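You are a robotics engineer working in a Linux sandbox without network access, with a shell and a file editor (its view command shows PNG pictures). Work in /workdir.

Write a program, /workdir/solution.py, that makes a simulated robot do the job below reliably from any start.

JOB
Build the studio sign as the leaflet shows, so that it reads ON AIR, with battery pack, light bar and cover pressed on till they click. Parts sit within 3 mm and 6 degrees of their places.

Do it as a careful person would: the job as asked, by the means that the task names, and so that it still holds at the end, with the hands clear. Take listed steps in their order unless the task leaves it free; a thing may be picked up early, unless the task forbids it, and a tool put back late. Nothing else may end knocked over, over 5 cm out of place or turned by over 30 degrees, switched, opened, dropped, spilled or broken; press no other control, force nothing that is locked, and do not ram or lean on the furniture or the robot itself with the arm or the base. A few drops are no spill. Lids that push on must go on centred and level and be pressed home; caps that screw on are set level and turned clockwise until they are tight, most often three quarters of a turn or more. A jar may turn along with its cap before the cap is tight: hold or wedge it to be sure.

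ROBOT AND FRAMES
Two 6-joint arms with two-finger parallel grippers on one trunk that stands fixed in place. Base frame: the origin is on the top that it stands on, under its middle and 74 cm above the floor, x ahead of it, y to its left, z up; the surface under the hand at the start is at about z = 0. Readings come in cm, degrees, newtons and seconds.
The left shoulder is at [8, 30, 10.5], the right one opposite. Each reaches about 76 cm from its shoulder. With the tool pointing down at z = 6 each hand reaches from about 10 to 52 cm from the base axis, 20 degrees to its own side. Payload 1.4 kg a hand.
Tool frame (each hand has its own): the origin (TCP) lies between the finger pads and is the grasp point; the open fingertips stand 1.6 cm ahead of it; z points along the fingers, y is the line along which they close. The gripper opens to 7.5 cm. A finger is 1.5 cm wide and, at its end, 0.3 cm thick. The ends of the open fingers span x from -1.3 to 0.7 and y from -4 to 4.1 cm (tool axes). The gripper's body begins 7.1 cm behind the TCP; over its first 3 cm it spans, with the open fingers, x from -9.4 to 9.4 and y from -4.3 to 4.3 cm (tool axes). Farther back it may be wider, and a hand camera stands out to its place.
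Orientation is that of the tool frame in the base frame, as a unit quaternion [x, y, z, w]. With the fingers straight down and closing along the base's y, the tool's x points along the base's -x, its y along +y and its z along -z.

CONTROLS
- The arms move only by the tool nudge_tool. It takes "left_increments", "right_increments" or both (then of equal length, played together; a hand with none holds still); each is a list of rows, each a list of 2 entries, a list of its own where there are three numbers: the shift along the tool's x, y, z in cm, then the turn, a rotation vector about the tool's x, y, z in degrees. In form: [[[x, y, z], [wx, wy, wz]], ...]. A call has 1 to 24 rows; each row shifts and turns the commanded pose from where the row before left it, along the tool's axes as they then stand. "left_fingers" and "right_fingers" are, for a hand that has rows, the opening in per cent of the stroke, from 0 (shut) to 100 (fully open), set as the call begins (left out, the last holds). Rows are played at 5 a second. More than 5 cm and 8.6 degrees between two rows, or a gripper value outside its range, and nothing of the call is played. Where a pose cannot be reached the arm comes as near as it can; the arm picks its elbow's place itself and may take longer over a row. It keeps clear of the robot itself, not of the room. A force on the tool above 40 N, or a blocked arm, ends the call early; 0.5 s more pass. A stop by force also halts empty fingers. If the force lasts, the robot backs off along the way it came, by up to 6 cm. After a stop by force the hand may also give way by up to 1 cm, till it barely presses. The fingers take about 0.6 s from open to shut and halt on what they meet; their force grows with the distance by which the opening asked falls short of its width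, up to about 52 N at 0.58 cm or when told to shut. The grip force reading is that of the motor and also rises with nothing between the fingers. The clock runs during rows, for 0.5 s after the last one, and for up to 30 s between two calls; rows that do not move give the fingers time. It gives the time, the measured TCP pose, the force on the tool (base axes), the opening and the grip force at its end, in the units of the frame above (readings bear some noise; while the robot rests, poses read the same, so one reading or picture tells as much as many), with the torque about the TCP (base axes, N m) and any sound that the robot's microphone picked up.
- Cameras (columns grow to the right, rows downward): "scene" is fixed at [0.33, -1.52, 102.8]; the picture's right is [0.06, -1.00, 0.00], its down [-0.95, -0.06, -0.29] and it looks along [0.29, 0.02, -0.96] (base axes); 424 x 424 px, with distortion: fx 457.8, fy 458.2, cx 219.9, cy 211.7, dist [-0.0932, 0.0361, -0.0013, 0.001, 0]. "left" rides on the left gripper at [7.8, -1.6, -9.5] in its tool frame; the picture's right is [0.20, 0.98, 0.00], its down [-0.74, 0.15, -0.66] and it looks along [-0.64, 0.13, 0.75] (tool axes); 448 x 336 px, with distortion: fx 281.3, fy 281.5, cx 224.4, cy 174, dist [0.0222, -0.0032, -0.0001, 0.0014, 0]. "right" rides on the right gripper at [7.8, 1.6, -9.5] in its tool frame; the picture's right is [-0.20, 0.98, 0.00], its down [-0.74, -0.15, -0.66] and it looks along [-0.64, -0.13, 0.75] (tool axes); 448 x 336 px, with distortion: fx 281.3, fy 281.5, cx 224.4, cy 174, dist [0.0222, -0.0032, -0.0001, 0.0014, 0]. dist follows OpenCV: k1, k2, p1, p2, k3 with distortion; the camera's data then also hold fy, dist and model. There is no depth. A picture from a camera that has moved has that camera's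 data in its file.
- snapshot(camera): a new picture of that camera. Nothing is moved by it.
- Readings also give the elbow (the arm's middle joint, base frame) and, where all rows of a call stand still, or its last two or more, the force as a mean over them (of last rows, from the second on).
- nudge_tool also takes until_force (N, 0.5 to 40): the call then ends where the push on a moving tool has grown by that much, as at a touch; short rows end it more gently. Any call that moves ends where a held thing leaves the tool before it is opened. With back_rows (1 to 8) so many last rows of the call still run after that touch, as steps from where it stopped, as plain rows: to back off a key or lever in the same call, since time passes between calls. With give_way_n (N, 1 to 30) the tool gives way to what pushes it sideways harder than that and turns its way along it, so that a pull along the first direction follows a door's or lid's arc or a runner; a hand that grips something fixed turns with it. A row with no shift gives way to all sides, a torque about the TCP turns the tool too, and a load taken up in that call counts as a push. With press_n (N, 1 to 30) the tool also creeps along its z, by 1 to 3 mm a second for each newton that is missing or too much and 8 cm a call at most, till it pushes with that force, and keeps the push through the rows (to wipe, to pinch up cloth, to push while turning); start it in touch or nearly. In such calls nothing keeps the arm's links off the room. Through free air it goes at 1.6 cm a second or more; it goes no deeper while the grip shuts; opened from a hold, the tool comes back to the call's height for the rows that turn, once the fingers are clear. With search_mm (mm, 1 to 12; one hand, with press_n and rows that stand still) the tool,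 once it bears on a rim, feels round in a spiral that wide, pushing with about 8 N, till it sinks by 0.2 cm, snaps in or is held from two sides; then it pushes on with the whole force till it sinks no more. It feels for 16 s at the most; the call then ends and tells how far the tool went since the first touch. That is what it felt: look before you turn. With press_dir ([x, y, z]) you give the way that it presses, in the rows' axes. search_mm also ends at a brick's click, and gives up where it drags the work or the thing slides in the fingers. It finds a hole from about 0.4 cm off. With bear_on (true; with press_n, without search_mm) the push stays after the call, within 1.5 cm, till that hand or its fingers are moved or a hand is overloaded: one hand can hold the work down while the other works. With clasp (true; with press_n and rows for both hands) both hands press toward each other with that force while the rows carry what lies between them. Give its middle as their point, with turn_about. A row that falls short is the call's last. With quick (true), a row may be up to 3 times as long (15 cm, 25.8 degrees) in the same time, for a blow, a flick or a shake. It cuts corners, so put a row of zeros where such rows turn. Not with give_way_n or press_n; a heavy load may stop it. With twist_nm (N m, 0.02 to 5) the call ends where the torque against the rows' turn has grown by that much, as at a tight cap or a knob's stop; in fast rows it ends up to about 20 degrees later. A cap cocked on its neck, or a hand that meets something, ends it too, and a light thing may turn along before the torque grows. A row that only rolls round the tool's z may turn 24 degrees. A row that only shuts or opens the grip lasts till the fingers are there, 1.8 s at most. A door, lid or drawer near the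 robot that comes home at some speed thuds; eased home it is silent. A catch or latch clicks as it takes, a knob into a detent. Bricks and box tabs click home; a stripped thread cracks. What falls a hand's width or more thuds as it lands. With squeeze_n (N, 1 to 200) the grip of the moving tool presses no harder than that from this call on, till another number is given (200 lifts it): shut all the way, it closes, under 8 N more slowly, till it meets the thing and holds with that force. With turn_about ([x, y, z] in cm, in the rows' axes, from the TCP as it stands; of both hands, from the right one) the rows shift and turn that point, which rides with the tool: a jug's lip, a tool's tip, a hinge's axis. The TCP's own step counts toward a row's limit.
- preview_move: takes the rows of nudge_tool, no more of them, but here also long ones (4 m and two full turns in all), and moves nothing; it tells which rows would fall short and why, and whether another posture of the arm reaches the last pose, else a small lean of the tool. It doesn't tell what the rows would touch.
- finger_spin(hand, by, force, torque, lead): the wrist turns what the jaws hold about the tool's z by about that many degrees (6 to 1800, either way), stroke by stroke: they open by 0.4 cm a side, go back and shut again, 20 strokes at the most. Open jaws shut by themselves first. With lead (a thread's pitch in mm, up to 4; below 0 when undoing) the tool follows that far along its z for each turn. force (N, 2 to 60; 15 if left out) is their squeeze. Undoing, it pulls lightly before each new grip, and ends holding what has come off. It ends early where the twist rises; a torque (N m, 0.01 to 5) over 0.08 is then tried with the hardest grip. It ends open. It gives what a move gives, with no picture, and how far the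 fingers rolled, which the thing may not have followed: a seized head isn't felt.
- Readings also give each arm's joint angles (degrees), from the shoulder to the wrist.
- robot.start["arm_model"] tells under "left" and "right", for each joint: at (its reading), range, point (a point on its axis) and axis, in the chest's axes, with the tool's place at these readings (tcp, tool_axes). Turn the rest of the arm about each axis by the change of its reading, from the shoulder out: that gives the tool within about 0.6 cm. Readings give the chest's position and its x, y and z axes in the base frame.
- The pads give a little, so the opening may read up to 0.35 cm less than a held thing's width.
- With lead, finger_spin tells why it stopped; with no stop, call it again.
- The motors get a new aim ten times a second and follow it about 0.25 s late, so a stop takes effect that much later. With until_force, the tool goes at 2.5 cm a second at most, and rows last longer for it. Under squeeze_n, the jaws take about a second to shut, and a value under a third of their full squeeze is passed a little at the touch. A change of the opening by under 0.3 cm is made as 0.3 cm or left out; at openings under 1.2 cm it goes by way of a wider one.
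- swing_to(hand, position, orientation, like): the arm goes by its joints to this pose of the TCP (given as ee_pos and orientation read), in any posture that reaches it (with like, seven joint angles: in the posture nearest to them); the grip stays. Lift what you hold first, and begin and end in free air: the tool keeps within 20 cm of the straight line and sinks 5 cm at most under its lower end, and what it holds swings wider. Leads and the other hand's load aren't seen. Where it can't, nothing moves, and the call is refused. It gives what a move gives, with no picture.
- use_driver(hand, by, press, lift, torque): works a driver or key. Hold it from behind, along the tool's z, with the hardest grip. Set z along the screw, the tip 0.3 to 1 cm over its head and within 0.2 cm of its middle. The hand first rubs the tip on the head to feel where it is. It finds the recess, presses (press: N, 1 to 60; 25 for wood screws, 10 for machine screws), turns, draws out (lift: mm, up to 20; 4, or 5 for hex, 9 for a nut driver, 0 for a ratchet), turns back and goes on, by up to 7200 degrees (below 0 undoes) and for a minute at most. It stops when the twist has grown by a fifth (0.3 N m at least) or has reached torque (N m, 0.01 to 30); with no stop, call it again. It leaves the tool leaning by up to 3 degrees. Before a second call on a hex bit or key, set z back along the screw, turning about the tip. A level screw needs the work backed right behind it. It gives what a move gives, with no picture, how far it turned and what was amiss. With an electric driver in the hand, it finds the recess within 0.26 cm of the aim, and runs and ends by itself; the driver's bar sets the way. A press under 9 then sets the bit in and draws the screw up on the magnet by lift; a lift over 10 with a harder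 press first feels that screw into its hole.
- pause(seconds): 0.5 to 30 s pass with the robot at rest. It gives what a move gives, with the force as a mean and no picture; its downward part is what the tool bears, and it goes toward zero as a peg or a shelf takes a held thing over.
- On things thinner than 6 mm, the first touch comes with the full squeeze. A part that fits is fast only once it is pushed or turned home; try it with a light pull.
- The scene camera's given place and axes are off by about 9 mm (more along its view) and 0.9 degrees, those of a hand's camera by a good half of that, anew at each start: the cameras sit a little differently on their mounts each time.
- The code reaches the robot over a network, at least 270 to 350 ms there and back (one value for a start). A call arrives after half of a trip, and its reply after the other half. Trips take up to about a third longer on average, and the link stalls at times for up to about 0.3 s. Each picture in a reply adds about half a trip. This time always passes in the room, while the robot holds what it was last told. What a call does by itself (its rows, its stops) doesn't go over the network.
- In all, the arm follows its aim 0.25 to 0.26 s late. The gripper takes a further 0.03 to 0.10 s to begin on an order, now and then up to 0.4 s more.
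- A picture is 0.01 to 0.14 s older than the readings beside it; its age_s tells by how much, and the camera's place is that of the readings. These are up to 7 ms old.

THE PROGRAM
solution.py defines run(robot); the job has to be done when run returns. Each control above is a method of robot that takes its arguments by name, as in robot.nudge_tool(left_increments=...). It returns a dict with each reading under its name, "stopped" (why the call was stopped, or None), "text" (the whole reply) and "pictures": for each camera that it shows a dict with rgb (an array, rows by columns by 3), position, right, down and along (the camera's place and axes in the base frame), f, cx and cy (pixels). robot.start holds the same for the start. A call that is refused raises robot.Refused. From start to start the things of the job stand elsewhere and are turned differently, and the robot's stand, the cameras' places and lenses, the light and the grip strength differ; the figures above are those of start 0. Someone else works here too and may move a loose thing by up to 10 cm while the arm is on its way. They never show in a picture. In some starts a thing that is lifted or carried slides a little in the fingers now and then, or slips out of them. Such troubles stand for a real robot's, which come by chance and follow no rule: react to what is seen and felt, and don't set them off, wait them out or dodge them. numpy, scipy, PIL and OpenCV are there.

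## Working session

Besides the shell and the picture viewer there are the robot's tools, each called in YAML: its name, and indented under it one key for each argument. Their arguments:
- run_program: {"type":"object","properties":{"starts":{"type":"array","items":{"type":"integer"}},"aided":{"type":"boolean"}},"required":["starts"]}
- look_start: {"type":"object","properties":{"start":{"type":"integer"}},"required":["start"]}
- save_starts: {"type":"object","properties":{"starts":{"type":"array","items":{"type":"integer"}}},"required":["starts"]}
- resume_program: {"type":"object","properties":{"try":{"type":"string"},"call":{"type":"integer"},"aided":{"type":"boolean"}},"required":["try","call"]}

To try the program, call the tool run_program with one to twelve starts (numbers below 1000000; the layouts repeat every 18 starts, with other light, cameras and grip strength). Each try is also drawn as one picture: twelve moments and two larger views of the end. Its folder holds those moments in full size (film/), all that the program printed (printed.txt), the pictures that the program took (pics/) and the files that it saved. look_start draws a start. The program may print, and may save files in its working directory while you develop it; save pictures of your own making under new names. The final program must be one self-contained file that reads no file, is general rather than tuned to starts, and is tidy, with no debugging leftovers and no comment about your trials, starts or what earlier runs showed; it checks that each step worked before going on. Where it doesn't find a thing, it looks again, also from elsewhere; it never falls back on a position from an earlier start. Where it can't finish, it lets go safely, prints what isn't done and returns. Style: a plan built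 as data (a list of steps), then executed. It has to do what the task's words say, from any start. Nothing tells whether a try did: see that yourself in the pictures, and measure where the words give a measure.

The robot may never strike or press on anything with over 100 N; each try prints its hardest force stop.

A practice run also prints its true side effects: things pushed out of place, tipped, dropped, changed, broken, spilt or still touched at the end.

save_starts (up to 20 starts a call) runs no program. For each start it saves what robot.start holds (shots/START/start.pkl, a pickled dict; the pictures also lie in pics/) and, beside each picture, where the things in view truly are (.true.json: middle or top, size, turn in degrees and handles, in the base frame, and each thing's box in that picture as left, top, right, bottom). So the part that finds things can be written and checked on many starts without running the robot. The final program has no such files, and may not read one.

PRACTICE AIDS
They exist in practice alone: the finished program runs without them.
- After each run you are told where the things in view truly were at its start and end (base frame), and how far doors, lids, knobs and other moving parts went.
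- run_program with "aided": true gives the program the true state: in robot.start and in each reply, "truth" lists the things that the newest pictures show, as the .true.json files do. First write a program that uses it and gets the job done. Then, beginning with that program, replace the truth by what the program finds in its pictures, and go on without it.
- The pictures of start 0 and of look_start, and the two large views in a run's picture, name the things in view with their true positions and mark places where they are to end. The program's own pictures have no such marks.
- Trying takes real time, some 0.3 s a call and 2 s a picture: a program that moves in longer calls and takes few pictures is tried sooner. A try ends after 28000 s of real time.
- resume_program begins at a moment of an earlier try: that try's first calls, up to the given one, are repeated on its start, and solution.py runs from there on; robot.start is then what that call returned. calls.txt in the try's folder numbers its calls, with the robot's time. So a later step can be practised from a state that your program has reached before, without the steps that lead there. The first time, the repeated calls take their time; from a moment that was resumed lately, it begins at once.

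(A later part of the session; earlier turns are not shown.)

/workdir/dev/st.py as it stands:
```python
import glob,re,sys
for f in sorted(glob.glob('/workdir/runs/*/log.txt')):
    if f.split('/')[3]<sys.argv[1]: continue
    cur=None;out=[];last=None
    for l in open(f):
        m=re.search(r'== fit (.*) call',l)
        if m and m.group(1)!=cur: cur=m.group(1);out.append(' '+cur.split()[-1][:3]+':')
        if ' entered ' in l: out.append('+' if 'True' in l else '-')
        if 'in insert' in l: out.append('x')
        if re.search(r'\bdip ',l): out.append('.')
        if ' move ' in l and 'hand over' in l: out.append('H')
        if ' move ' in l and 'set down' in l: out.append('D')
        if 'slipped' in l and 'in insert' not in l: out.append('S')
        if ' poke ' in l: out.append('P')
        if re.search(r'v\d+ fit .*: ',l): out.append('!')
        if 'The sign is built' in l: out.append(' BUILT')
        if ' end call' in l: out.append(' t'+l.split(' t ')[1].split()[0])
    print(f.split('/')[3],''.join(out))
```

run_program:
  starts: [340,341,342,343,344,345,346,347,348,349,350,351]
  aided: true

```text
start 340: the program ran to its end; ended at 1072 s after 503 calls; force stops 0; side effects: none; picture: runs/051_start340/film.png
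truly, at the start (base frame, cm): o-shaped letter middle [22.7, 13.2, 3.5], turned 149.0 degrees; n-shaped letter middle [39.7, 29.3, 3.5], turned -129.0 degrees; a-shaped letter middle [45.6, 18.4, 3.5], turned 81.0 degrees; i-shaped letter middle [36.3, 21.8, 3.5], turned 25.0 degrees; r-shaped letter middle [29.7, 35.1, 2.9], turned -44.0 degrees; red panel middle [35.5, -22.3, 4.9], turned 0.0 degrees; light bar middle [46.1, 2.6, 1.3], turned 81.0 degrees; battery pack middle [43.1, -12.1, 2.0], turned -132.0 degrees; sign cover middle [35.5, -33.5, 1.9], turned 0.0 degrees; field recorder middle [48.0, 38.5, 3.1], turned -90.0 degrees; purple t-shirt middle [36.3, -51.2, 4.4], its own corners (two of the hem, then the upper outer ends) [[35.5, -41.8, 0.3], [38.1, -52.2, 0.2], [23.4, -43.1, 1.2], [42.2, -44.3, 0.1]], the middle of its top edge [33.1, -62.2, 0.5], 12% lying open; blue lead middle [33.4, 49.5, 0.3]; headphone amp middle [48.0, 51.5, 3.7], turned -90.0 degrees; purple lead middle [25.5, 49.5, 0.3]; blue work board middle [35.5, -4.0, 1.3], turned -90.0 degrees; sign plinth middle [29.1, -4.0, 6.1], turned -90.0 degrees
truly, at the end (base frame, cm): o-shaped letter middle [25.5, 4.7, 5.1], turned 90.0 degrees; n-shaped letter middle [25.4, 0.9, 5.1], turned -90.0 degrees; a-shaped letter middle [25.4, -5.1, 5.1], turned 91.0 degrees; i-shaped letter middle [25.4, -8.9, 5.1], turned -90.0 degrees; r-shaped letter middle [25.4, -12.7, 5.1], turned -90.0 degrees; red panel middle [27.2, -4.1, 6.5], turned 90.0 degrees; battery pack middle [32.1, -4.0, 3.6], turned -90.0 degrees; sign cover middle [27.2, -4.0, 11.3], turned 90.0 degrees; purple lead middle [25.5, 49.5, 0.3]; purple plug middle [23.4, 63.4, 0.6], turned 0.0 degrees; purple plug middle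 [27.6, 63.4, 0.6], turned 0.0 degrees; purple t-shirt middle [36.3, -51.2, 4.4], its own corners (two of the hem, then the upper outer ends) [[35.5, -41.8, 0.3], [38.1, -52.2, 0.2], [23.4, -43.1, 1.2], [42.2, -44.3, 0.1]], the middle of its top edge [33.1, -62.2, 0.5], 12% lying open; blue plug middle [31.4, 64.5, 0.7], turned 0.0 degrees; blue lead middle [33.4, 49.5, 0.3]; blue plug middle [35.6, 64.5, 0.7], turned 0.0 degrees; yellow plug middle [27.6, 78.3, 0.6], turned -180.0 degrees
fit light bar: the fingers missed the light bar
The sign is built.

start 341: the program ran to its end; ended at 1126 s after 506 calls; force stops 0; side effects: none; picture: runs/051_start341/film.png
truly, at the start (base frame, cm): o-shaped letter middle [24.2, 8.6, 3.5], turned -9.0 degrees; n-shaped letter middle [40.7, 20.4, 3.5], turned 167.0 degrees; a-shaped letter middle [44.2, 15.0, 3.5], turned 25.0 degrees; i-shaped letter middle [30.0, 19.0, 3.5], turned 2.0 degrees; r-shaped letter middle [6.7, 14.0, 2.9], turned 161.0 degrees; red panel middle [30.5, -27.3, 4.9], turned 0.0 degrees; light bar middle [36.3, -7.1, 1.3], turned 96.0 degrees; battery pack middle [42.5, 1.6, 2.0], turned -99.0 degrees; sign cover middle [30.5, -38.5, 1.9], turned 0.0 degrees; field recorder middle [43.0, 33.5, 3.1], turned -90.0 degrees; headphone amp middle [43.0, 46.5, 3.7], turned -90.0 degrees; blue lead middle [28.4, 44.5, 0.3]; blue work board middle [30.5, -9.0, 1.3], turned -90.0 degrees; studio sign leaflet middle [56.0, -9.0, 13.3], turned -90.0 degrees; purple lead middle [20.5, 44.5, 0.3]; sign plinth middle [24.1, -9.0, 6.1], turned -90.0 degrees
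truly, at the end (base frame, cm): o-shaped letter middle [20.5, -0.3, 5.1], turned -90.0 degrees; n-shaped letter middle [20.4, -4.0, 5.1], turned -90.0 degrees; a-shaped letter middle [20.5, -10.0, 5.1], turned -90.0 degrees; i-shaped letter middle [20.4, -13.9, 5.1], turned -90.0 degrees; r-shaped letter middle [20.4, -17.7, 5.1], turned -90.0 degrees; red panel middle [22.2, -8.9, 6.5], turned 90.0 degrees; battery pack middle [27.1, -9.0, 3.6], turned -90.0 degrees; sign cover middle [22.2, -9.0, 11.3], turned 90.0 degrees; purple lead middle [20.5, 44.5, 0.3]; purple plug middle [22.6, 58.4, 0.6], turned 0.0 degrees; purple t-shirt middle [31.3, -56.2, 4.4], its own corners (two of the hem, then the upper outer ends) [[30.5, -46.8, 0.3], [33.1, -57.2, 0.2], [18.4, -48.1, 1.2], [37.2, -49.3, 0.1]], the middle of its top edge [28.1, -67.2, 0.5], 12% lying open; blue plug middle [26.4, 59.5, 0.7], turned 0.0 degrees; blue lead middle [28.4, 44.5, 0.3]; blue plug middle [30.6, 59.5, 0.7], turned 0.0 degrees; red plug middle [30.6, 72.5, 0.7], turned -180.0 degrees; headphone amp middle [43.0, 46.5, 3.7], turned -90.0 degrees
The sign is built.

start 342: the program ran to its end; ended at 861 s after 389 calls; force stops 0; side effects: none; picture: runs/051_start342/film.png
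truly, at the start (base frame, cm): o-shaped letter middle [22.0, 16.8, 3.5], turned -174.0 degrees; n-shaped letter middle [42.9, 28.0, 3.5], turned 75.0 degrees; a-shaped letter middle [53.6, 28.2, 0.6], turned 126.0 degrees; i-shaped letter middle [54.7, 21.6, 0.6], turned 104.0 degrees; r-shaped letter middle [27.3, 23.0, 3.5], turned -134.0 degrees; red panel middle [35.5, -22.3, 4.9], turned 0.0 degrees; light bar middle [42.0, 3.8, 1.3], turned -61.0 degrees; battery pack middle [48.2, -17.0, 2.0], turned -110.0 degrees; sign cover middle [35.5, -33.5, 1.9], turned 0.0 degrees; field recorder middle [48.0, 38.5, 3.1], turned -90.0 degrees; purple t-shirt middle [36.3, -51.2, 4.4], its own corners (two of the hem, then the upper outer ends) [[35.5, -41.8, 0.3], [38.1, -52.2, 0.2], [23.4, -43.1, 1.2], [42.2, -44.3, 0.1]], the middle of its top edge [33.1, -62.2, 0.5], 12% lying open; blue lead middle [33.4, 49.5, 0.3]; headphone amp middle [48.0, 51.5, 3.7], turned -90.0 degrees; blue work board middle [35.5, -4.0, 1.3], turned -90.0 degrees; sign plinth middle [29.1, -4.0, 6.1], turned -90.0 degrees; studio sign leaflet middle [61.2, -4.2, 13.3], turned -90.0 degrees
truly, at the end (base frame, cm): o-shaped letter middle [25.4, 4.8, 5.1], turned 90.0 degrees; n-shaped letter middle [25.4, 0.9, 5.1], turned -90.0 degrees; a-shaped letter middle [25.5, -5.1, 5.1], turned -90.0 degrees; i-shaped letter middle [25.4, -8.9, 5.1], turned -89.0 degrees; r-shaped letter middle [25.4, -12.7, 5.1], turned -90.0 degrees; red panel middle [27.1, -4.0, 6.5], turned 90.0 degrees; battery pack middle [32.1, -4.0, 3.6], turned -90.0 degrees; sign cover middle [27.2, -4.0, 11.3], turned 90.0 degrees; purple lead middle [25.5, 49.5, 0.3]; blue lead middle [33.4, 49.5, 0.3]; purple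 t-shirt middle [36.3, -51.2, 4.4], its own corners (two of the hem, then the upper outer ends) [[35.5, -41.8, 0.3], [38.1, -52.2, 0.2], [23.4, -43.1, 1.2], [42.2, -44.3, 0.1]], the middle of its top edge [33.1, -62.2, 0.5], 12% lying open; headphone amp middle [48.0, 51.5, 3.7], turned -90.0 degrees; field recorder middle [48.0, 38.5, 3.1], turned -90.0 degrees
The sign is built.

start 343: the program ran to its end; ended at 884 s after 410 calls; force stops 0; side effects: none; picture: runs/051_start343/film.png
truly, at the start (base frame, cm): o-shaped letter middle [19.6, 11.8, 2.9], turned 88.0 degrees; n-shaped letter middle [53.6, 29.2, 0.6], turned 114.0 degrees; a-shaped letter middle [49.7, 20.8, 3.5], turned 132.0 degrees; i-shaped letter middle [43.8, 28.1, 3.5], turned 130.0 degrees; r-shaped letter middle [26.6, 35.2, 0.6], turned 146.0 degrees; red panel middle [35.5, -22.3, 4.9], turned 0.0 degrees; light bar middle [39.5, 0.0, 1.7], turned -90.0 degrees; battery pack middle [45.1, 2.6, 2.0], turned 155.0 degrees; sign cover middle [35.5, -33.5, 1.9], turned 0.0 degrees; field recorder middle [48.0, 38.5, 3.1], turned -90.0 degrees; blue lead middle [33.4, 49.5, 0.3]; purple t-shirt middle [36.3, -51.2, 4.4], its own corners (two of the hem, then the upper outer ends) [[35.5, -41.8, 0.3], [38.1, -52.2, 0.2], [23.4, -43.1, 1.2], [42.2, -44.3, 0.1]], the middle of its top edge [33.1, -62.2, 0.5], 12% lying open; headphone amp middle [48.0, 51.5, 3.7], turned -90.0 degrees; purple lead middle [25.5, 49.5, 0.3]; blue work board middle [35.5, -4.0, 1.3], turned -90.0 degrees; sign plinth middle [29.1, -4.0, 6.1], turned -90.0 degrees
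truly, at the end (base frame, cm): o-shaped letter middle [25.4, 4.7, 5.1], turned 90.0 degrees; n-shaped letter middle [25.4, 0.8, 5.1], turned -90.0 degrees; a-shaped letter middle [25.4, -5.1, 5.1], turned 90.0 degrees; i-shaped letter middle [25.4, -8.9, 5.1], turned 90.0 degrees; r-shaped letter middle [25.4, -12.7, 5.1], turned -90.0 degrees; red panel middle [27.2, -4.1, 6.5], turned 90.0 degrees; battery pack middle [32.1, -4.0, 3.6], turned 90.0 degrees; sign cover middle [27.2, -4.0, 11.3], turned 90.0 degrees; purple lead middle [25.5, 49.5, 0.3]; purple plug middle [23.4, 63.4, 0.6], turned 0.0 degrees; purple plug middle [27.6, 63.4, 0.6], turned 0.0 degrees; purple t-shirt middle [36.3, -51.2, 4.4], its own corners (two of the hem, then the upper outer ends) [[35.5, -41.8, 0.3], [38.1, -52.2, 0.2], [23.4, -43.1, 1.2], [42.2, -44.3, 0.1]], the middle of its top edge [33.1, -62.2, 0.5], 12% lying open; blue lead middle [33.4, 49.5, 0.3]; blue plug middle [31.4, 64.5, 0.7], turned 0.0 degrees; blue plug middle [35.6, 64.5, 0.7], turned 0.0 degrees; yellow plug middle [23.4, 78.3, 0.6], turned 180.0 degrees
The sign is built.

start 344: the program ran to its end; ended at 920 s after 439 calls; force stops 0; side effects: none; picture: runs/051_start344/film.png
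truly, at the start (base frame, cm): o-shaped letter middle [29.3, 12.8, 3.5], turned 90.0 degrees; n-shaped letter middle [35.5, 18.0, 3.5], turned -90.0 degrees; a-shaped letter middle [39.9, 23.9, 3.5], turned 177.0 degrees; i-shaped letter middle [39.0, 37.7, 1.4], turned -88.0 degrees; r-shaped letter middle [31.4, 26.5, 3.5], turned 41.0 degrees; red panel middle [35.5, -22.3, 4.9], turned 0.0 degrees; light bar middle [42.3, 4.9, 1.3], turned 63.0 degrees; battery pack middle [34.9, -27.1, 2.0], turned 91.0 degrees; sign cover middle [35.5, -33.5, 1.9], turned 0.0 degrees; field recorder middle [48.0, 38.5, 3.1], turned -90.0 degrees; purple t-shirt middle [36.3, -51.2, 4.4], its own corners (two of the hem, then the upper outer ends) [[35.5, -41.8, 0.3], [38.1, -52.2, 0.2], [23.4, -43.1, 1.2], [42.2, -44.3, 0.1]], the middle of its top edge [33.1, -62.2, 0.5], 12% lying open; blue lead middle [33.4, 49.5, 0.3]; headphone amp middle [48.0, 51.5, 3.7], turned -90.0 degrees; purple lead middle [25.5, 49.5, 0.3]; blue work board middle [35.5, -4.0, 1.3], turned -90.0 degrees; sign plinth middle [29.1, -4.0, 6.1], turned -90.0 degrees
truly, at the end (base frame, cm): o-shaped letter middle [25.4, 4.7, 5.1], turned 90.0 degrees; n-shaped letter middle [25.4, 0.9, 5.1], turned -90.0 degrees; a-shaped letter middle [25.4, -5.1, 5.1], turned 90.0 degrees; i-shaped letter middle [25.4, -8.9, 5.1], turned 89.0 degrees; r-shaped letter middle [25.4, -12.7, 5.1], turned -90.0 degrees; red panel middle [27.2, -4.1, 6.5], turned 90.0 degrees; battery pack middle [32.1, -4.0, 3.6], turned -90.0 degrees; sign cover middle [18.3, -6.5, 0.5], turned 90.0 degrees; purple lead middle [25.5, 49.5, 0.3]; blue lead middle [33.4, 49.5, 0.3]; purple t-shirt middle [36.3, -51.2, 4.4],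 its own corners (two of the hem, then the upper outer ends) [[35.5, -41.8, 0.3], [38.1, -52.2, 0.2], [23.4, -43.1, 1.2], [42.2, -44.3, 0.1]], the middle of its top edge [33.1, -62.2, 0.5], 12% lying open; field recorder middle [48.0, 38.5, 3.1], turned -90.0 degrees
fit cover: the cover slipped out of the right hand
fit cover: the fingers missed the cover
fit cover: no way to take the cover to its place
fit cover: no way to take the cover to its place
fit cover: no way to take the cover to its place
fit cover: no way to take the cover to its place
fit cover: no way to take the cover to its place
fit cover: no way to take the cover to its place
fit cover: no way to take the cover to its place
fit cover: no way to take the cover to its place
fit cover: no way to take the cover to its place
fit cover: no way to take the cover to its place
Not done: the cover is not in place

start 345: the program ran to its end; ended at 854 s after 403 calls; force stops 0; side effects: none; picture: runs/051_start345/film.png
truly, at the start (base frame, cm): o-shaped letter middle [17.4, 15.5, 2.9], turned 151.0 degrees; n-shaped letter middle [49.3, 29.2, 3.5], turned 85.0 degrees; a-shaped letter middle [40.1, 22.1, 3.5], turned 131.0 degrees; i-shaped letter middle [33.9, 35.2, 0.6], turned -154.0 degrees; r-shaped letter middle [17.3, 25.1, 0.6], turned 77.0 degrees; red panel middle [35.5, -22.3, 4.9], turned 0.0 degrees; light bar middle [46.5, 8.1, 1.3], turned -83.0 degrees; battery pack middle [43.7, -6.6, 2.0], turned -116.0 degrees; sign cover middle [35.5, -33.5, 1.9], turned 0.0 degrees; field recorder middle [48.0, 38.5, 3.1], turned -90.0 degrees; purple t-shirt middle [36.3, -51.2, 4.4], its own corners (two of the hem, then the upper outer ends) [[35.5, -41.8, 0.3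], [38.1, -52.2, 0.2], [23.4, -43.1, 1.2], [42.2, -44.3, 0.1]], the middle of its top edge [33.1, -62.2, 0.5], 12% lying open; blue lead middle [33.4, 49.5, 0.3]; headphone amp middle [48.0, 51.5, 3.7], turned -90.0 degrees; purple lead middle [25.5, 49.5, 0.3]; blue work board middle [35.5, -4.0, 1.3], turned -90.0 degrees; sign plinth middle [29.1, -4.0, 6.1], turned -90.0 degrees
truly, at the end (base frame, cm): o-shaped letter middle [25.4, 4.7, 5.1], turned 90.0 degrees; n-shaped letter middle [25.4, 0.9, 5.1], turned -90.0 degrees; a-shaped letter middle [25.4, -5.2, 5.1], turned 90.0 degrees; i-shaped letter middle [25.4, -9.0, 5.1], turned -89.0 degrees; r-shaped letter middle [25.4, -12.7, 5.1], turned -90.0 degrees; red panel middle [27.2, -4.1, 6.5], turned 90.0 degrees; battery pack middle [32.1, -4.0, 3.6], turned -90.0 degrees; sign cover middle [27.2, -4.0, 11.3], turned 90.0 degrees; purple lead middle [25.5, 49.5, 0.3]; purple t-shirt middle [36.3, -51.2, 4.4], its own corners (two of the hem, then the upper outer ends) [[35.5, -41.8, 0.3], [38.1, -52.2, 0.2], [23.4, -43.1, 1.2], [42.2, -44.3, 0.1]], the middle of its top edge [33.1, -62.2, 0.5], 12% lying open; blue lead middle [33.4, 49.5, 0.3]; headphone amp middle [48.0, 51.5, 3.7], turned -90.0 degrees; field recorder middle [48.0, 38.5, 3.1], turned -90.0 degrees
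The sign is built.

start 346: the program ran to its end; ended at 898 s after 418 calls; force stops 0; side effects: none; picture: runs/051_start346/film.png
truly, at the start (base frame, cm): o-shaped letter middle [17.5, -6.5, 0.6], turned 136.0 degrees; n-shaped letter middle [49.5, 19.6, 3.5], turned -39.0 degrees; a-shaped letter middle [40.1, 9.8, 3.5], turned 175.0 degrees; i-shaped letter middle [44.8, 8.4, 3.5], turned -85.0 degrees; r-shaped letter middle [21.2, 10.7, 3.5], turned 46.0 degrees; red panel middle [35.5, -32.3, 4.9], turned 0.0 degrees; light bar middle [42.3, -20.3, 1.3], turned 108.0 degrees; battery pack middle [43.1, -7.5, 2.0], turned 10.0 degrees; sign cover middle [35.5, -43.5, 1.9], turned 0.0 degrees; field recorder middle [48.0, 28.5, 3.1], turned -90.0 degrees; blue lead middle [33.4, 39.5, 0.3]; headphone amp middle [48.0, 41.5, 3.7], turned -90.0 degrees; blue work board middle [35.5, -14.0, 1.3], turned -90.0 degrees; purple lead middle [25.5, 39.5, 0.3]; sign plinth middle [29.1, -14.0, 6.1], turned -90.0 degrees; studio sign leaflet middle [61.2, -14.1, 13.3], turned -90.0 degrees
truly, at the end (base frame, cm): o-shaped letter middle [25.4, -5.2, 5.1], turned -90.0 degrees; n-shaped letter middle [25.4, -9.1, 5.1], turned -90.0 degrees; a-shaped letter middle [25.4, -15.1, 5.1], turned 90.0 degrees; i-shaped letter middle [25.4, -18.9, 5.1], turned -90.0 degrees; r-shaped letter middle [25.4, -22.7, 5.1], turned -90.0 degrees; red panel middle [27.2, -13.9, 6.5], turned 90.0 degrees; light bar middle [28.8, -14.0, 3.3], turned 90.0 degrees; battery pack middle [32.1, -14.0, 3.6], turned -90.0 degrees; sign cover middle [27.2, -14.0, 11.3], turned 90.0 degrees; purple plug middle [23.4, 53.4, 0.6], turned 0.0 degrees; purple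 plug middle [27.6, 53.4, 0.6], turned 0.0 degrees; purple lead middle [25.5, 39.5, 0.3]; blue plug middle [31.4, 54.5, 0.7], turned 0.0 degrees; blue plug middle [35.6, 54.5, 0.7], turned 0.0 degrees; blue lead middle [33.4, 39.5, 0.3]; purple t-shirt middle [36.3, -61.2, 4.4], its own corners (two of the hem, then the upper outer ends) [[35.5, -51.8, 0.3], [38.1, -62.2, 0.2], [23.4, -53.1, 1.2], [42.2, -54.3, 0.1]], the middle of its top edge [33.1, -72.2, 0.5], 12% lying open
The sign is built.

start 347: the program ran to its end; ended at 885 s after 398 calls; force stops 0; side effects: none; picture: runs/051_start347/film.png
truly, at the start (base frame, cm): o-shaped letter middle [14.3, 15.2, 2.9], turned -79.0 degrees; n-shaped letter middle [35.5, 18.0, 3.5], turned -90.0 degrees; a-shaped letter middle [48.0, 28.9, 3.5], turned -61.0 degrees; i-shaped letter middle [39.2, 18.2, 3.5], turned 77.0 degrees; r-shaped letter middle [30.9, 26.3, 3.5], turned 77.0 degrees; red panel middle [35.5, -22.3, 4.9], turned 0.0 degrees; light bar middle [39.5, 0.0, 1.7], turned -90.0 degrees; battery pack middle [46.3, 5.8, 2.0], turned 175.0 degrees; sign cover middle [35.5, -33.5, 1.9], turned 0.0 degrees; field recorder middle [48.0, 38.5, 3.1], turned -90.0 degrees; purple t-shirt middle [36.3, -51.2, 4.4], its own corners (two of the hem, then the upper outer ends) [[35.5, -41.8, 0.3], [38.1, -52.2, 0.2], [23.4, -43.1, 1.2], [42.2, -44.3, 0.1]], the middle of its top edge [33.1, -62.2, 0.5], 12% lying open; blue lead middle [33.4, 49.5, 0.3]; headphone amp middle [48.0, 51.5, 3.7], turned -90.0 degrees; purple lead middle [25.5, 49.5, 0.3]; blue work board middle [35.5, -4.0, 1.3], turned -90.0 degrees; sign plinth middle [29.1, -4.0, 6.1], turned -90.0 degrees
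truly, at the end (base frame, cm): o-shaped letter middle [25.4, 4.6, 5.1], turned -90.0 degrees; n-shaped letter middle [25.4, 0.9, 5.1], turned -90.0 degrees; a-shaped letter middle [25.4, -5.1, 5.1], turned -89.0 degrees; i-shaped letter middle [25.4, -8.9, 5.1], turned 90.0 degrees; r-shaped letter middle [25.4, -12.8, 5.1], turned -90.0 degrees; red panel middle [27.3, -4.1, 6.5], turned 90.0 degrees; sign cover middle [27.2, -4.0, 11.3], turned 90.0 degrees; purple lead middle [25.5, 49.5, 0.3]; purple t-shirt middle [36.3, -51.2, 4.4], its own corners (two of the hem, then the upper outer ends) [[35.5, -41.8, 0.3], [38.1, -52.2, 0.2], [23.4, -43.1, 1.2], [42.2, -44.3, 0.1]], the middle of its top edge [33.1, -62.2, 0.5], 12% lying open; blue lead middle [33.4, 49.5, 0.3]; headphone amp middle [48.0, 51.5, 3.7], turned -90.0 degrees
The sign is built.

start 348: the program ran to its end; ended at 1089 s after 491 calls; force stops 0; side effects: none; picture: runs/051_start348/film.png
truly, at the start (base frame, cm): o-shaped letter middle [32.4, -6.3, 3.5], turned 153.0 degrees; n-shaped letter middle [41.0, 4.5, 3.5], turned -99.0 degrees; a-shaped letter middle [48.2, 3.0, 3.5], turned 33.0 degrees; i-shaped letter middle [35.5, 7.0, 3.5], turned -90.0 degrees; r-shaped letter middle [12.3, 5.6, 2.9], turned 94.0 degrees; red panel middle [35.5, -42.3, 4.9], turned 0.0 degrees; light bar middle [45.1, -16.9, 1.3], turned 110.0 degrees; battery pack middle [42.7, -36.9, 2.0], turned 78.0 degrees; sign cover middle [35.5, -53.5, 1.9], turned 0.0 degrees; headphone amp middle [48.0, 31.5, 3.7], turned -90.0 degrees; blue lead middle [33.4, 29.5, 0.3]; blue work board middle [35.5, -24.0, 1.3], turned -90.0 degrees; sign plinth middle [29.1, -24.0, 6.1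], turned -90.0 degrees; field recorder middle [48.0, 18.5, 3.1], turned -90.0 degrees; purple lead middle [25.5, 29.5, 0.3]; blue plug middle [35.6, 44.5, 0.7], turned 0.0 degrees
truly, at the end (base frame, cm): o-shaped letter middle [25.4, -15.3, 5.1], turned -90.0 degrees; n-shaped letter middle [25.4, -19.0, 5.1], turned -91.0 degrees; a-shaped letter middle [25.4, -25.0, 5.1], turned 91.0 degrees; i-shaped letter middle [25.4, -28.9, 5.1], turned -90.0 degrees; r-shaped letter middle [25.4, -32.7, 5.1], turned -90.0 degrees; red panel middle [27.3, -24.0, 6.5], turned 90.0 degrees; battery pack middle [32.1, -23.9, 3.6], turned -91.0 degrees; sign cover middle [27.2, -24.0, 11.3], turned 90.0 degrees; purple plug middle [23.4, 43.4, 0.6], turned 0.0 degrees; yellow plug middle [27.6, 58.3, 0.6], turned -180.0 degrees; purple plug middle [27.6, 43.4, 0.6], turned 0.0 degrees; red plug middle [31.4, 57.5, 0.7], turned 180.0 degrees; blue plug middle [31.4, 44.5, 0.7], turned 0.0 degrees; red plug middle [35.6, 57.5, 0.7], turned -180.0 degrees; blue plug middle [35.6, 44.5, 0.7], turned 0.0 degrees; purple lead middle [25.5, 29.5, 0.3]
find letter R: the letter R is nowhere to be seen
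fit light bar: the right arm was stopped: out of reach
The sign is built.

start 349: the program ran to its end; ended at 1221 s after 530 calls; force stops 0; side effects: none; picture: runs/051_start349/film.png
truly, at the start (base frame, cm): o-shaped letter middle [18.0, -3.5, 2.9], turned -59.0 degrees; a-shaped letter middle [53.2, 21.0, 0.6], turned -137.0 degrees; i-shaped letter middle [39.1, 21.2, 3.5], turned 7.0 degrees; r-shaped letter middle [17.6, 14.2, 2.9], turned -144.0 degrees; red panel middle [35.5, -27.3, 4.9], turned 0.0 degrees; light bar middle [43.1, -3.9, 1.3], turned -102.0 degrees; battery pack middle [45.5, -17.8, 2.0], turned 166.0 degrees; sign cover middle [35.5, -38.5, 1.9], turned 0.0 degrees; field recorder middle [48.0, 33.5, 3.1], turned -90.0 degrees; blue lead middle [33.4, 44.5, 0.3]; headphone amp middle [48.0, 46.5, 3.7], turned -90.0 degrees; purple lead middle [25.5, 44.5, 0.3]; blue work board middle [35.5, -9.0, 1.3], turned -90.0 degrees; sign plinth middle [29.1, -9.0, 6.1], turned -90.0 degrees; purple t-shirt middle [36.3, -56.2, 4.4], its own corners (two of the hem, then the upper outer ends) [[35.5, -46.8, 0.3], [38.1, -57.2, 0.2], [23.4, -48.1, 1.2], [42.2, -49.3, 0.1]], the middle of its top edge [33.1, -67.2, 0.5], 12% lying open; studio sign leaflet middle [61.5, -10.0, 13.3], turned -90.0 degrees
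truly, at the end (base frame, cm): o-shaped letter middle [25.4, -0.3, 5.1], turned -90.0 degrees; n-shaped letter middle [25.4, -4.1, 5.1], turned -90.0 degrees; a-shaped letter middle [25.4, -10.1, 5.1], turned 90.0 degrees; i-shaped letter middle [25.4, -13.9, 5.1], turned -90.0 degrees; r-shaped letter middle [25.4, -17.7, 5.1], turned -89.0 degrees; red panel middle [27.3, -8.9, 6.5], turned 90.0 degrees; sign cover middle [27.2, -9.0, 11.3], turned 90.0 degrees; purple t-shirt middle [36.3, -56.2, 4.4], its own corners (two of the hem, then the upper outer ends) [[35.5, -46.8, 0.3], [38.1, -57.2, 0.2], [23.4, -48.1, 1.2], [42.2, -49.3, 0.1]], the middle of its top edge [33.1, -67.2, 0.5], 12% lying open; blue plug middle [31.4, 59.5, 0.7], turned 0.0 degrees; blue plug middle [35.6, 59.5, 0.7], turned 0.0 degrees; purple lead middle [25.5, 44.5, 0.3]
fit battery pack: the battery pack slipped out of the right hand
fit letter O: the letter O is not as it was
The sign is built.

start 350: the program ran to its end; ended at 844 s after 398 calls; force stops 0; side effects: none; picture: runs/051_start350/film.png
truly, at the start (base frame, cm): o-shaped letter middle [17.2, -15.0, 2.9], turned 64.0 degrees; n-shaped letter middle [40.6, -0.8, 3.5], turned 158.0 degrees; a-shaped letter middle [43.4, 7.2, 3.5], turned 135.0 degrees; i-shaped letter middle [49.6, 7.9, 3.5], turned 78.0 degrees; r-shaped letter middle [8.0, 5.3, 2.9], turned -160.0 degrees; red panel middle [35.5, -42.3, 4.9], turned 0.0 degrees; light bar middle [44.4, -17.8, 1.3], turned 100.0 degrees; battery pack middle [46.6, -31.4, 2.0], turned -8.0 degrees; sign cover middle [35.5, -53.5, 1.9], turned 0.0 degrees; headphone amp middle [48.0, 31.5, 3.7], turned -90.0 degrees; blue lead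 middle [33.4, 29.5, 0.3]; blue work board middle [35.5, -24.0, 1.3], turned -90.0 degrees; sign plinth middle [29.1, -24.0, 6.1], turned -90.0 degrees; field recorder middle [48.0, 18.5, 3.1], turned -90.0 degrees; purple lead middle [25.5, 29.5, 0.3]; blue plug middle [35.6, 44.5, 0.7], turned 0.0 degrees
truly, at the end (base frame, cm): o-shaped letter middle [25.4, -15.3, 5.1], turned -90.0 degrees; n-shaped letter middle [25.4, -19.1, 5.1], turned -90.0 degrees; a-shaped letter middle [25.4, -25.0, 5.1], turned 90.0 degrees; i-shaped letter middle [25.4, -28.9, 5.1], turned 89.0 degrees; r-shaped letter middle [25.4, -32.7, 5.1], turned -90.0 degrees; red panel middle [27.1, -23.9, 6.5], turned 90.0 degrees; battery pack middle [32.1, -24.0, 3.6], turned 90.0 degrees; sign cover middle [27.2, -24.0, 11.3], turned 90.0 degrees; purple plug middle [23.4, 43.4, 0.6], turned 0.0 degrees; yellow plug middle [23.4, 58.3, 0.6], turned 180.0 degrees; purple plug middle [27.6, 43.4, 0.6], turned 0.0 degrees; yellow plug middle [27.6, 58.3, 0.6], turned -180.0 degrees; blue plug middle [31.4, 44.5, 0.7], turned 0.0 degrees; red plug middle [31.4, 57.5, 0.7], turned 180.0 degrees; purple lead middle [25.5, 29.5, 0.3]; blue plug middle [35.6, 44.5, 0.7], turned 0.0 degrees
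The sign is built.

start 351: the program ran to its end; ended at 787 s after 373 calls; force stops 0; side effects: none; picture: runs/051_start351/film.png
truly, at the start (base frame, cm): o-shaped letter middle [17.5, 2.9, 2.9], turned 101.0 degrees; n-shaped letter middle [35.5, 18.0, 3.5], turned -90.0 degrees; a-shaped letter middle [55.4, 26.5, 1.1], turned -3.0 degrees; i-shaped letter middle [39.3, 24.8, 3.5], turned -62.0 degrees; r-shaped letter middle [18.5, 16.4, 0.9], turned 147.0 degrees; red panel middle [35.5, -22.3, 4.9], turned 0.0 degrees; light bar middle [42.6, 3.1, 1.3], turned 77.0 degrees; battery pack middle [43.6, -12.7, 2.0], turned -64.0 degrees; sign cover middle [35.5, -33.5, 1.9], turned 0.0 degrees; field recorder middle [48.0, 38.5, 3.1], turned -90.0 degrees; purple t-shirt middle [36.3, -51.2, 4.4], its own corners (two of the hem, then the upper outer ends) [[35.5, -41.8, 0.3], [38.1, -52.2, 0.2], [23.4, -43.1, 1.2], [42.2, -44.3, 0.1]], the middle of its top edge [33.1, -62.2, 0.5], 12% lying open; blue lead middle [33.4, 49.5, 0.3]; headphone amp middle [48.0, 51.5, 3.7], turned -90.0 degrees; purple lead middle [25.5, 49.5, 0.3]; blue work board middle [35.5, -4.0, 1.3], turned -90.0 degrees; sign plinth middle [29.1, -4.0, 6.1], turned -90.0 degrees
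truly, at the end (base frame, cm): o-shaped letter middle [25.4, 4.7, 5.1], turned 90.0 degrees; n-shaped letter middle [25.5, 0.9, 5.1], turned -90.0 degrees; a-shaped letter middle [25.5, -5.1, 5.1], turned -90.0 degrees; i-shaped letter middle [25.5, -8.9, 5.1], turned -90.0 degrees; r-shaped letter middle [25.4, -12.7, 5.1], turned -90.0 degrees; red panel middle [27.2, -4.1, 6.5], turned 90.0 degrees; battery pack middle [32.1, -4.0, 3.6], turned -90.0 degrees; sign cover middle [27.2, -4.0, 11.3], turned 90.0 degrees; purple lead middle [25.5, 49.5, 0.3]; purple plug middle [23.4, 63.4, 0.6], turned 0.0 degrees; purple t-shirt middle [36.3, -51.2, 4.4], its own corners (two of the hem, then the upper outer ends) [[35.5, -41.8, 0.3], [38.1, -52.2, 0.2], [23.4, -43.1, 1.2], [42.2, -44.3, 0.1]], the middle of its top edge [33.1, -62.2, 0.5], 12% lying open; purple plug middle [27.6, 63.4, 0.6], turned 0.0 degrees; blue plug middle [31.4, 64.5, 0.7], turned 0.0 degrees; blue lead middle [33.4, 49.5, 0.3]; blue plug middle [35.6, 64.5, 0.7], turned 0.0 degrees; headphone amp middle [48.0, 51.5, 3.7], turned -90.0 degrees
The sign is built.
```

```bash
cd /workdir && python3 dev/st.py 051; grep -n "== fit cover" runs/051_start344/log.txt | head -3; awk '/== fit cover/{f=1} f' runs/051_start344/log.txt | head -60 | cut -c1-260; ls runs/051_start344 | head -40
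```

```text
051_start340  pac:..+ bar:!H+P O:D..+ N:D........-.+ R:D.+ I:.......+ A:...+ pan:+ cov:+ BUILT t1072.3
051_start341  pac:.....+ bar:H+ O:.+ N:D.+ R:...+ I:.+ A:...+ pan:+ cov:--+ BUILT t1126.3
051_start342  pac:.+ bar:H+ O:.+ N:.+ R:D..+ I:H..+ A:H..+ pan:+ cov:+ BUILT t861.3
051_start343  pac:.+ bar:+ O:..+ N:HH.+ R:H.+ I:.+ A:..+ pan:+ cov:+ BUILT t884.2
051_start344  pac:..+ bar:H+P O:D..+ N:.+ R:D..+ I:H..+ A:.+ pan:+ cov:S!!!!!!!!!!!! t919.7
051_start345  pac:....+ bar:H+ O:.+ N:.+ R:H...+ I:H.+ A:..+ pan:+ cov:+ BUILT t854.1
051_start346  pac:.+ bar:H++ O:HH...+ N:..+ R:D.+ I:.+ A:.+ pan:+ cov:+ BUILT t897.8
051_start347  pac:..+ bar:+ O:.+ N:.+ R:D.+ I:..+ A:.+ pan:+ cov:+ BUILT t884.6
051_start348  pac:....+ bar:H+! O:...+ N:.+ R:D.+ I:.+ A:..+ pan:+ cov:+ BUILT t1089.1
051_start349  pac:S!H.+ bar:H++P O:!H.+ N:.+ R:D.+ I:.+ A:H.+ pan:+ cov:+ BUILT t1220.4
051_start350  pac:.+ bar:H+ O:.+ N:.+ R:D.+ I:D..+ A:D.+ pan:+ cov:+ BUILT t844.1
051_start351  pac:.+ bar:H+ O:.+ N:..+ R:H.+ I:..+ A:H.+ pan:+ cov:+ BUILT t787.0
237:v091 == fit cover call 375 t None cpu 78
246:v094 == fit cover call 385 t 814.3 cpu 80
255:v100 == fit cover call 405 t 854.9 cpu 85
v091 == fit cover call 375 t None cpu 78
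v092  pick right seat 3.2 5.4 [ 0.26  0.   -0.97] 792.5
v093    sight 1.00 | cover up[-0.  0.  1.] m33.6 e0.96 c0.99 s0.41 [ 0.24 -0.07 -0.13  0.04  0.33 -0.37] truth[-0.2   0.05  0.09] y0 t0
v094    sight 1.00 | cover up[-0.  0.  1.] m33.4 e0.97 c0.99 s0.42 [ 0.13 -0.02 -0.04 -0.09  0.15 -0.03] truth[-0.33  0.06  0.14] y0 t0
v094   closed 5.4 5.34 [ 0.    0.03 -0.03 -0.31  0.01 -0.12]
v094  move right seat 2.1 [ 0.26  0.   -0.97] 808.8
v094   seat at call 384
v094     ! 385 stopped in row 21 (right hand): the held thing left the tool; the commanded pose is now the measured one []
v094 fit cover: the cover slipped out of the right hand
v094 == fit cover call 385 t 814.3 cpu 80
v097    inspect right 0.72 [-17.11   0.2    0.45] | cover up[-0.02 -0.01  1.  ] m72.3 e0.96 c0.98 s1.00 | cover up[0. 0. 1.] m19.8 e0.14 c0.70 s1.00 f0.91
v097   found cover credit 1.00 truth[-0.01 -0.1   0.04] y90 t180
v097  pick left seat 15.1 5.4 [-0.5   0.   -0.87] 740.0
v098    sight 0.78 | cover up[-0.01 -0.04  1.  ] m39.4 e0.90 c0.99 s0.44 [-0.02 -0.04 -0.23  0.74 -1.62  0.53] truth[ 0.01 -0.06  0.08] y90 t180
v099    sight 0.84 | cover up[-0.01 -0.04  1.  ] m31.3 e0.83 c0.98 s0.29 [ 0.05 -0.18 -0.08 -0.08 -0.42 -0.1 ] truth[-0.04  0.12  0.17] y90 t180
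v100    sight 0.82 | cover up[-0.01 -0.06  1.  ] m33.8 e0.84 c0.98 s0.35 [ 0.03 -0.21 -0.11 -0.16 -1.22 -0.1 ] truth[-0.07  0.33  0.28] y90 t180
v100   closed 5.4 0.0 [-2.57 -2.17  0.03 -2.12 -4.79  2.74]
v100 fit cover: the fingers missed the cover
v100 == fit cover call 405 t 854.9 cpu 85
v102    inspect left 0.82 [-17.33  -0.23   0.22] | cover up[-0.    0.01  1.  ] m66.6 e0.92 c0.98 s1.00 | cover up[-0.02 -0.07  1.  ] m32.9 e0.46 c0.65 s1.00 f0.83
v102   found cover credit 1.00 truth[ 0.01 -0.    0.1 ] y90 t180
v102 fit cover: no way to take the cover to its place
v102 == fit cover call 409 t None cpu 88
v104    inspect left 0.85 [-17.21  -2.5    0.41] | cover up[-0.  0.  1.] m71.7 e0.95 c0.98 s1.00 | cover up[ 0. -0.  1.] m27.1 e0.21 c0.82 s1.00 f0.87
v104   found cover credit 1.00 truth[ 0.01 -0.01  0.09] y90 t180
v104 fit cover: no way to take the cover to its place
v104 == fit cover call 412 t None cpu 91
v106    inspect left 0.79 [-17.21  -2.49   0.41] | cover up[-0.  0.  1.] m71.8 e0.95 c0.99 s1.00 | cover up[-0.  0.  1.] m26.0 e0.20 c0.83 s1.00 f0.89
v106   found cover credit 1.00 truth[ 0.03 -0.01  0.06] y90 t180
v106 fit cover: no way to take the cover to its place
v106 == fit cover call 415 t None cpu 94
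v108    inspect left 0.80 [-17.23  -2.49   0.44] | cover up[-0.  0.  1.] m72.1 e0.94 c0.99 s1.00 | cover up[-0.  0.  1.] m26.4 e0.21 c0.82 s1.00 f0.90
v108   found cover credit 1.00 truth[0.01 0.   0.07] y90 t180
v108 fit cover: no way to take the cover to its place
v108 == fit cover call 418 t None cpu 97
v110    inspect left 0.80 [-17.21  -2.5    0.43] | cover up[-0.  0.  1.] m72.0 e0.94 c0.99 s1.00 | cover up[0. 0. 1.] m15.4 e0.13 c0.66 s1.00 f0.90
v110   found cover credit 1.00 truth[ 0.02 -0.    0.07] y90 t180
v110 fit cover: no way to take the cover to its place
v110 == fit cover call 421 t None cpu 100
v112    inspect left 0.80 [-17.22  -2.5    0.43] | cover up[-0.    0.01  1.  ] m72.8 e0.94 c0.99 s1.00 | cover up[-0. -0.  1.] m15.6 e0.14 c0.64 s1.00 f0.90
v112   found cover credit 1.00 truth[0.01 0.01 0.07] y90 t180
v112 fit cover: no way to take the cover to its place
v112 == fit cover call 424 t None cpu 102
v114    inspect left 0.79 [-17.21  -2.51   0.43] | cover up[-0.    0.01  1.  ] m71.6 e0.94 c0.99 s1.00 | cover up[-0.    1.   -0.03] m15.5 e0.18 c0.73 s1.00 f0.89
v114   found cover credit 1.00 truth[0.03 0.02 0.05] y90 t180
v114 fit cover: no way to take the cover to its place
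v114 == fit cover call 427 t None cpu 105
v116    inspect left 0.80 [-17.23  -2.52   0.45] | cover up[-0.  0.  1.] m72.1 e0.94 c0.98 s1.00 | cover up[-0. -0.  1.] m27.8 e0.22 c0.84 s1.00 f0.90
v116   found cover credit 1.00 truth[0.02 0.04 0.06] y90 t180
v116 fit cover: no way to take the cover to its place
v116 == fit cover call 430 t None cpu 108
v118    inspect left 0.79 [-17.22  -2.54   0.44] | cover up[-0.    0.01  1.  ] m72.0 e0.94 c0.99 s1.00 | cover up[ 0. -0.  1.] m26.3 e0.21 c0.82 s1.00 f0.90
v118   found cover credit 1.00 truth[0.02 0.01 0.06] y90 t180
v118 fit cover: no way to take the cover to its place
v118 == fit cover call 433 t None cpu 110
v120    inspect left 0.80 [-17.22  -2.51   0.44] | cover up[-0.    0.01  1.  ] m72.3 e0.95 c0.98 s1.00 | cover up[0. 0. 1.] m26.1 e0.23 c0.79 s1.00 f0.90
v120   found cover credit 1.00 truth[0.01 0.04 0.06] y90 t180
v120 fit cover: no way to take the cover to its place
v120 Not done: the cover is not in place
v120 end call 439 t 919.7 cpu 113
calls.txt
cp_0052.pkl
cp_0061.pkl
cp_0077.pkl
cp_0103.pkl
cp_0137.pkl
cp_0163.pkl
cp_0179.pkl
cp_0188.pkl
cp_0201.pkl
cp_0230.pkl
cp_0246.pkl
cp_0267.pkl
cp_0292.pkl
cp_0302.pkl
cp_0319.pkl
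cp_0322.pkl
cp_0325.pkl
cp_0328.pkl
cp_0331.pkl
cp_0332.pkl
cp_0340.pkl
cp_0375.pkl
cp_0384.pkl
cp_0385.pkl
cp_0405.pkl
cp_0409.pkl
cp_0412.pkl
cp_0415.pkl
cp_0418.pkl
cp_0421.pkl
cp_0424.pkl
cp_0427.pkl
cp_0430.pkl
cp_0433.pkl
film
film.png
log.txt
moves.txt
pics
```

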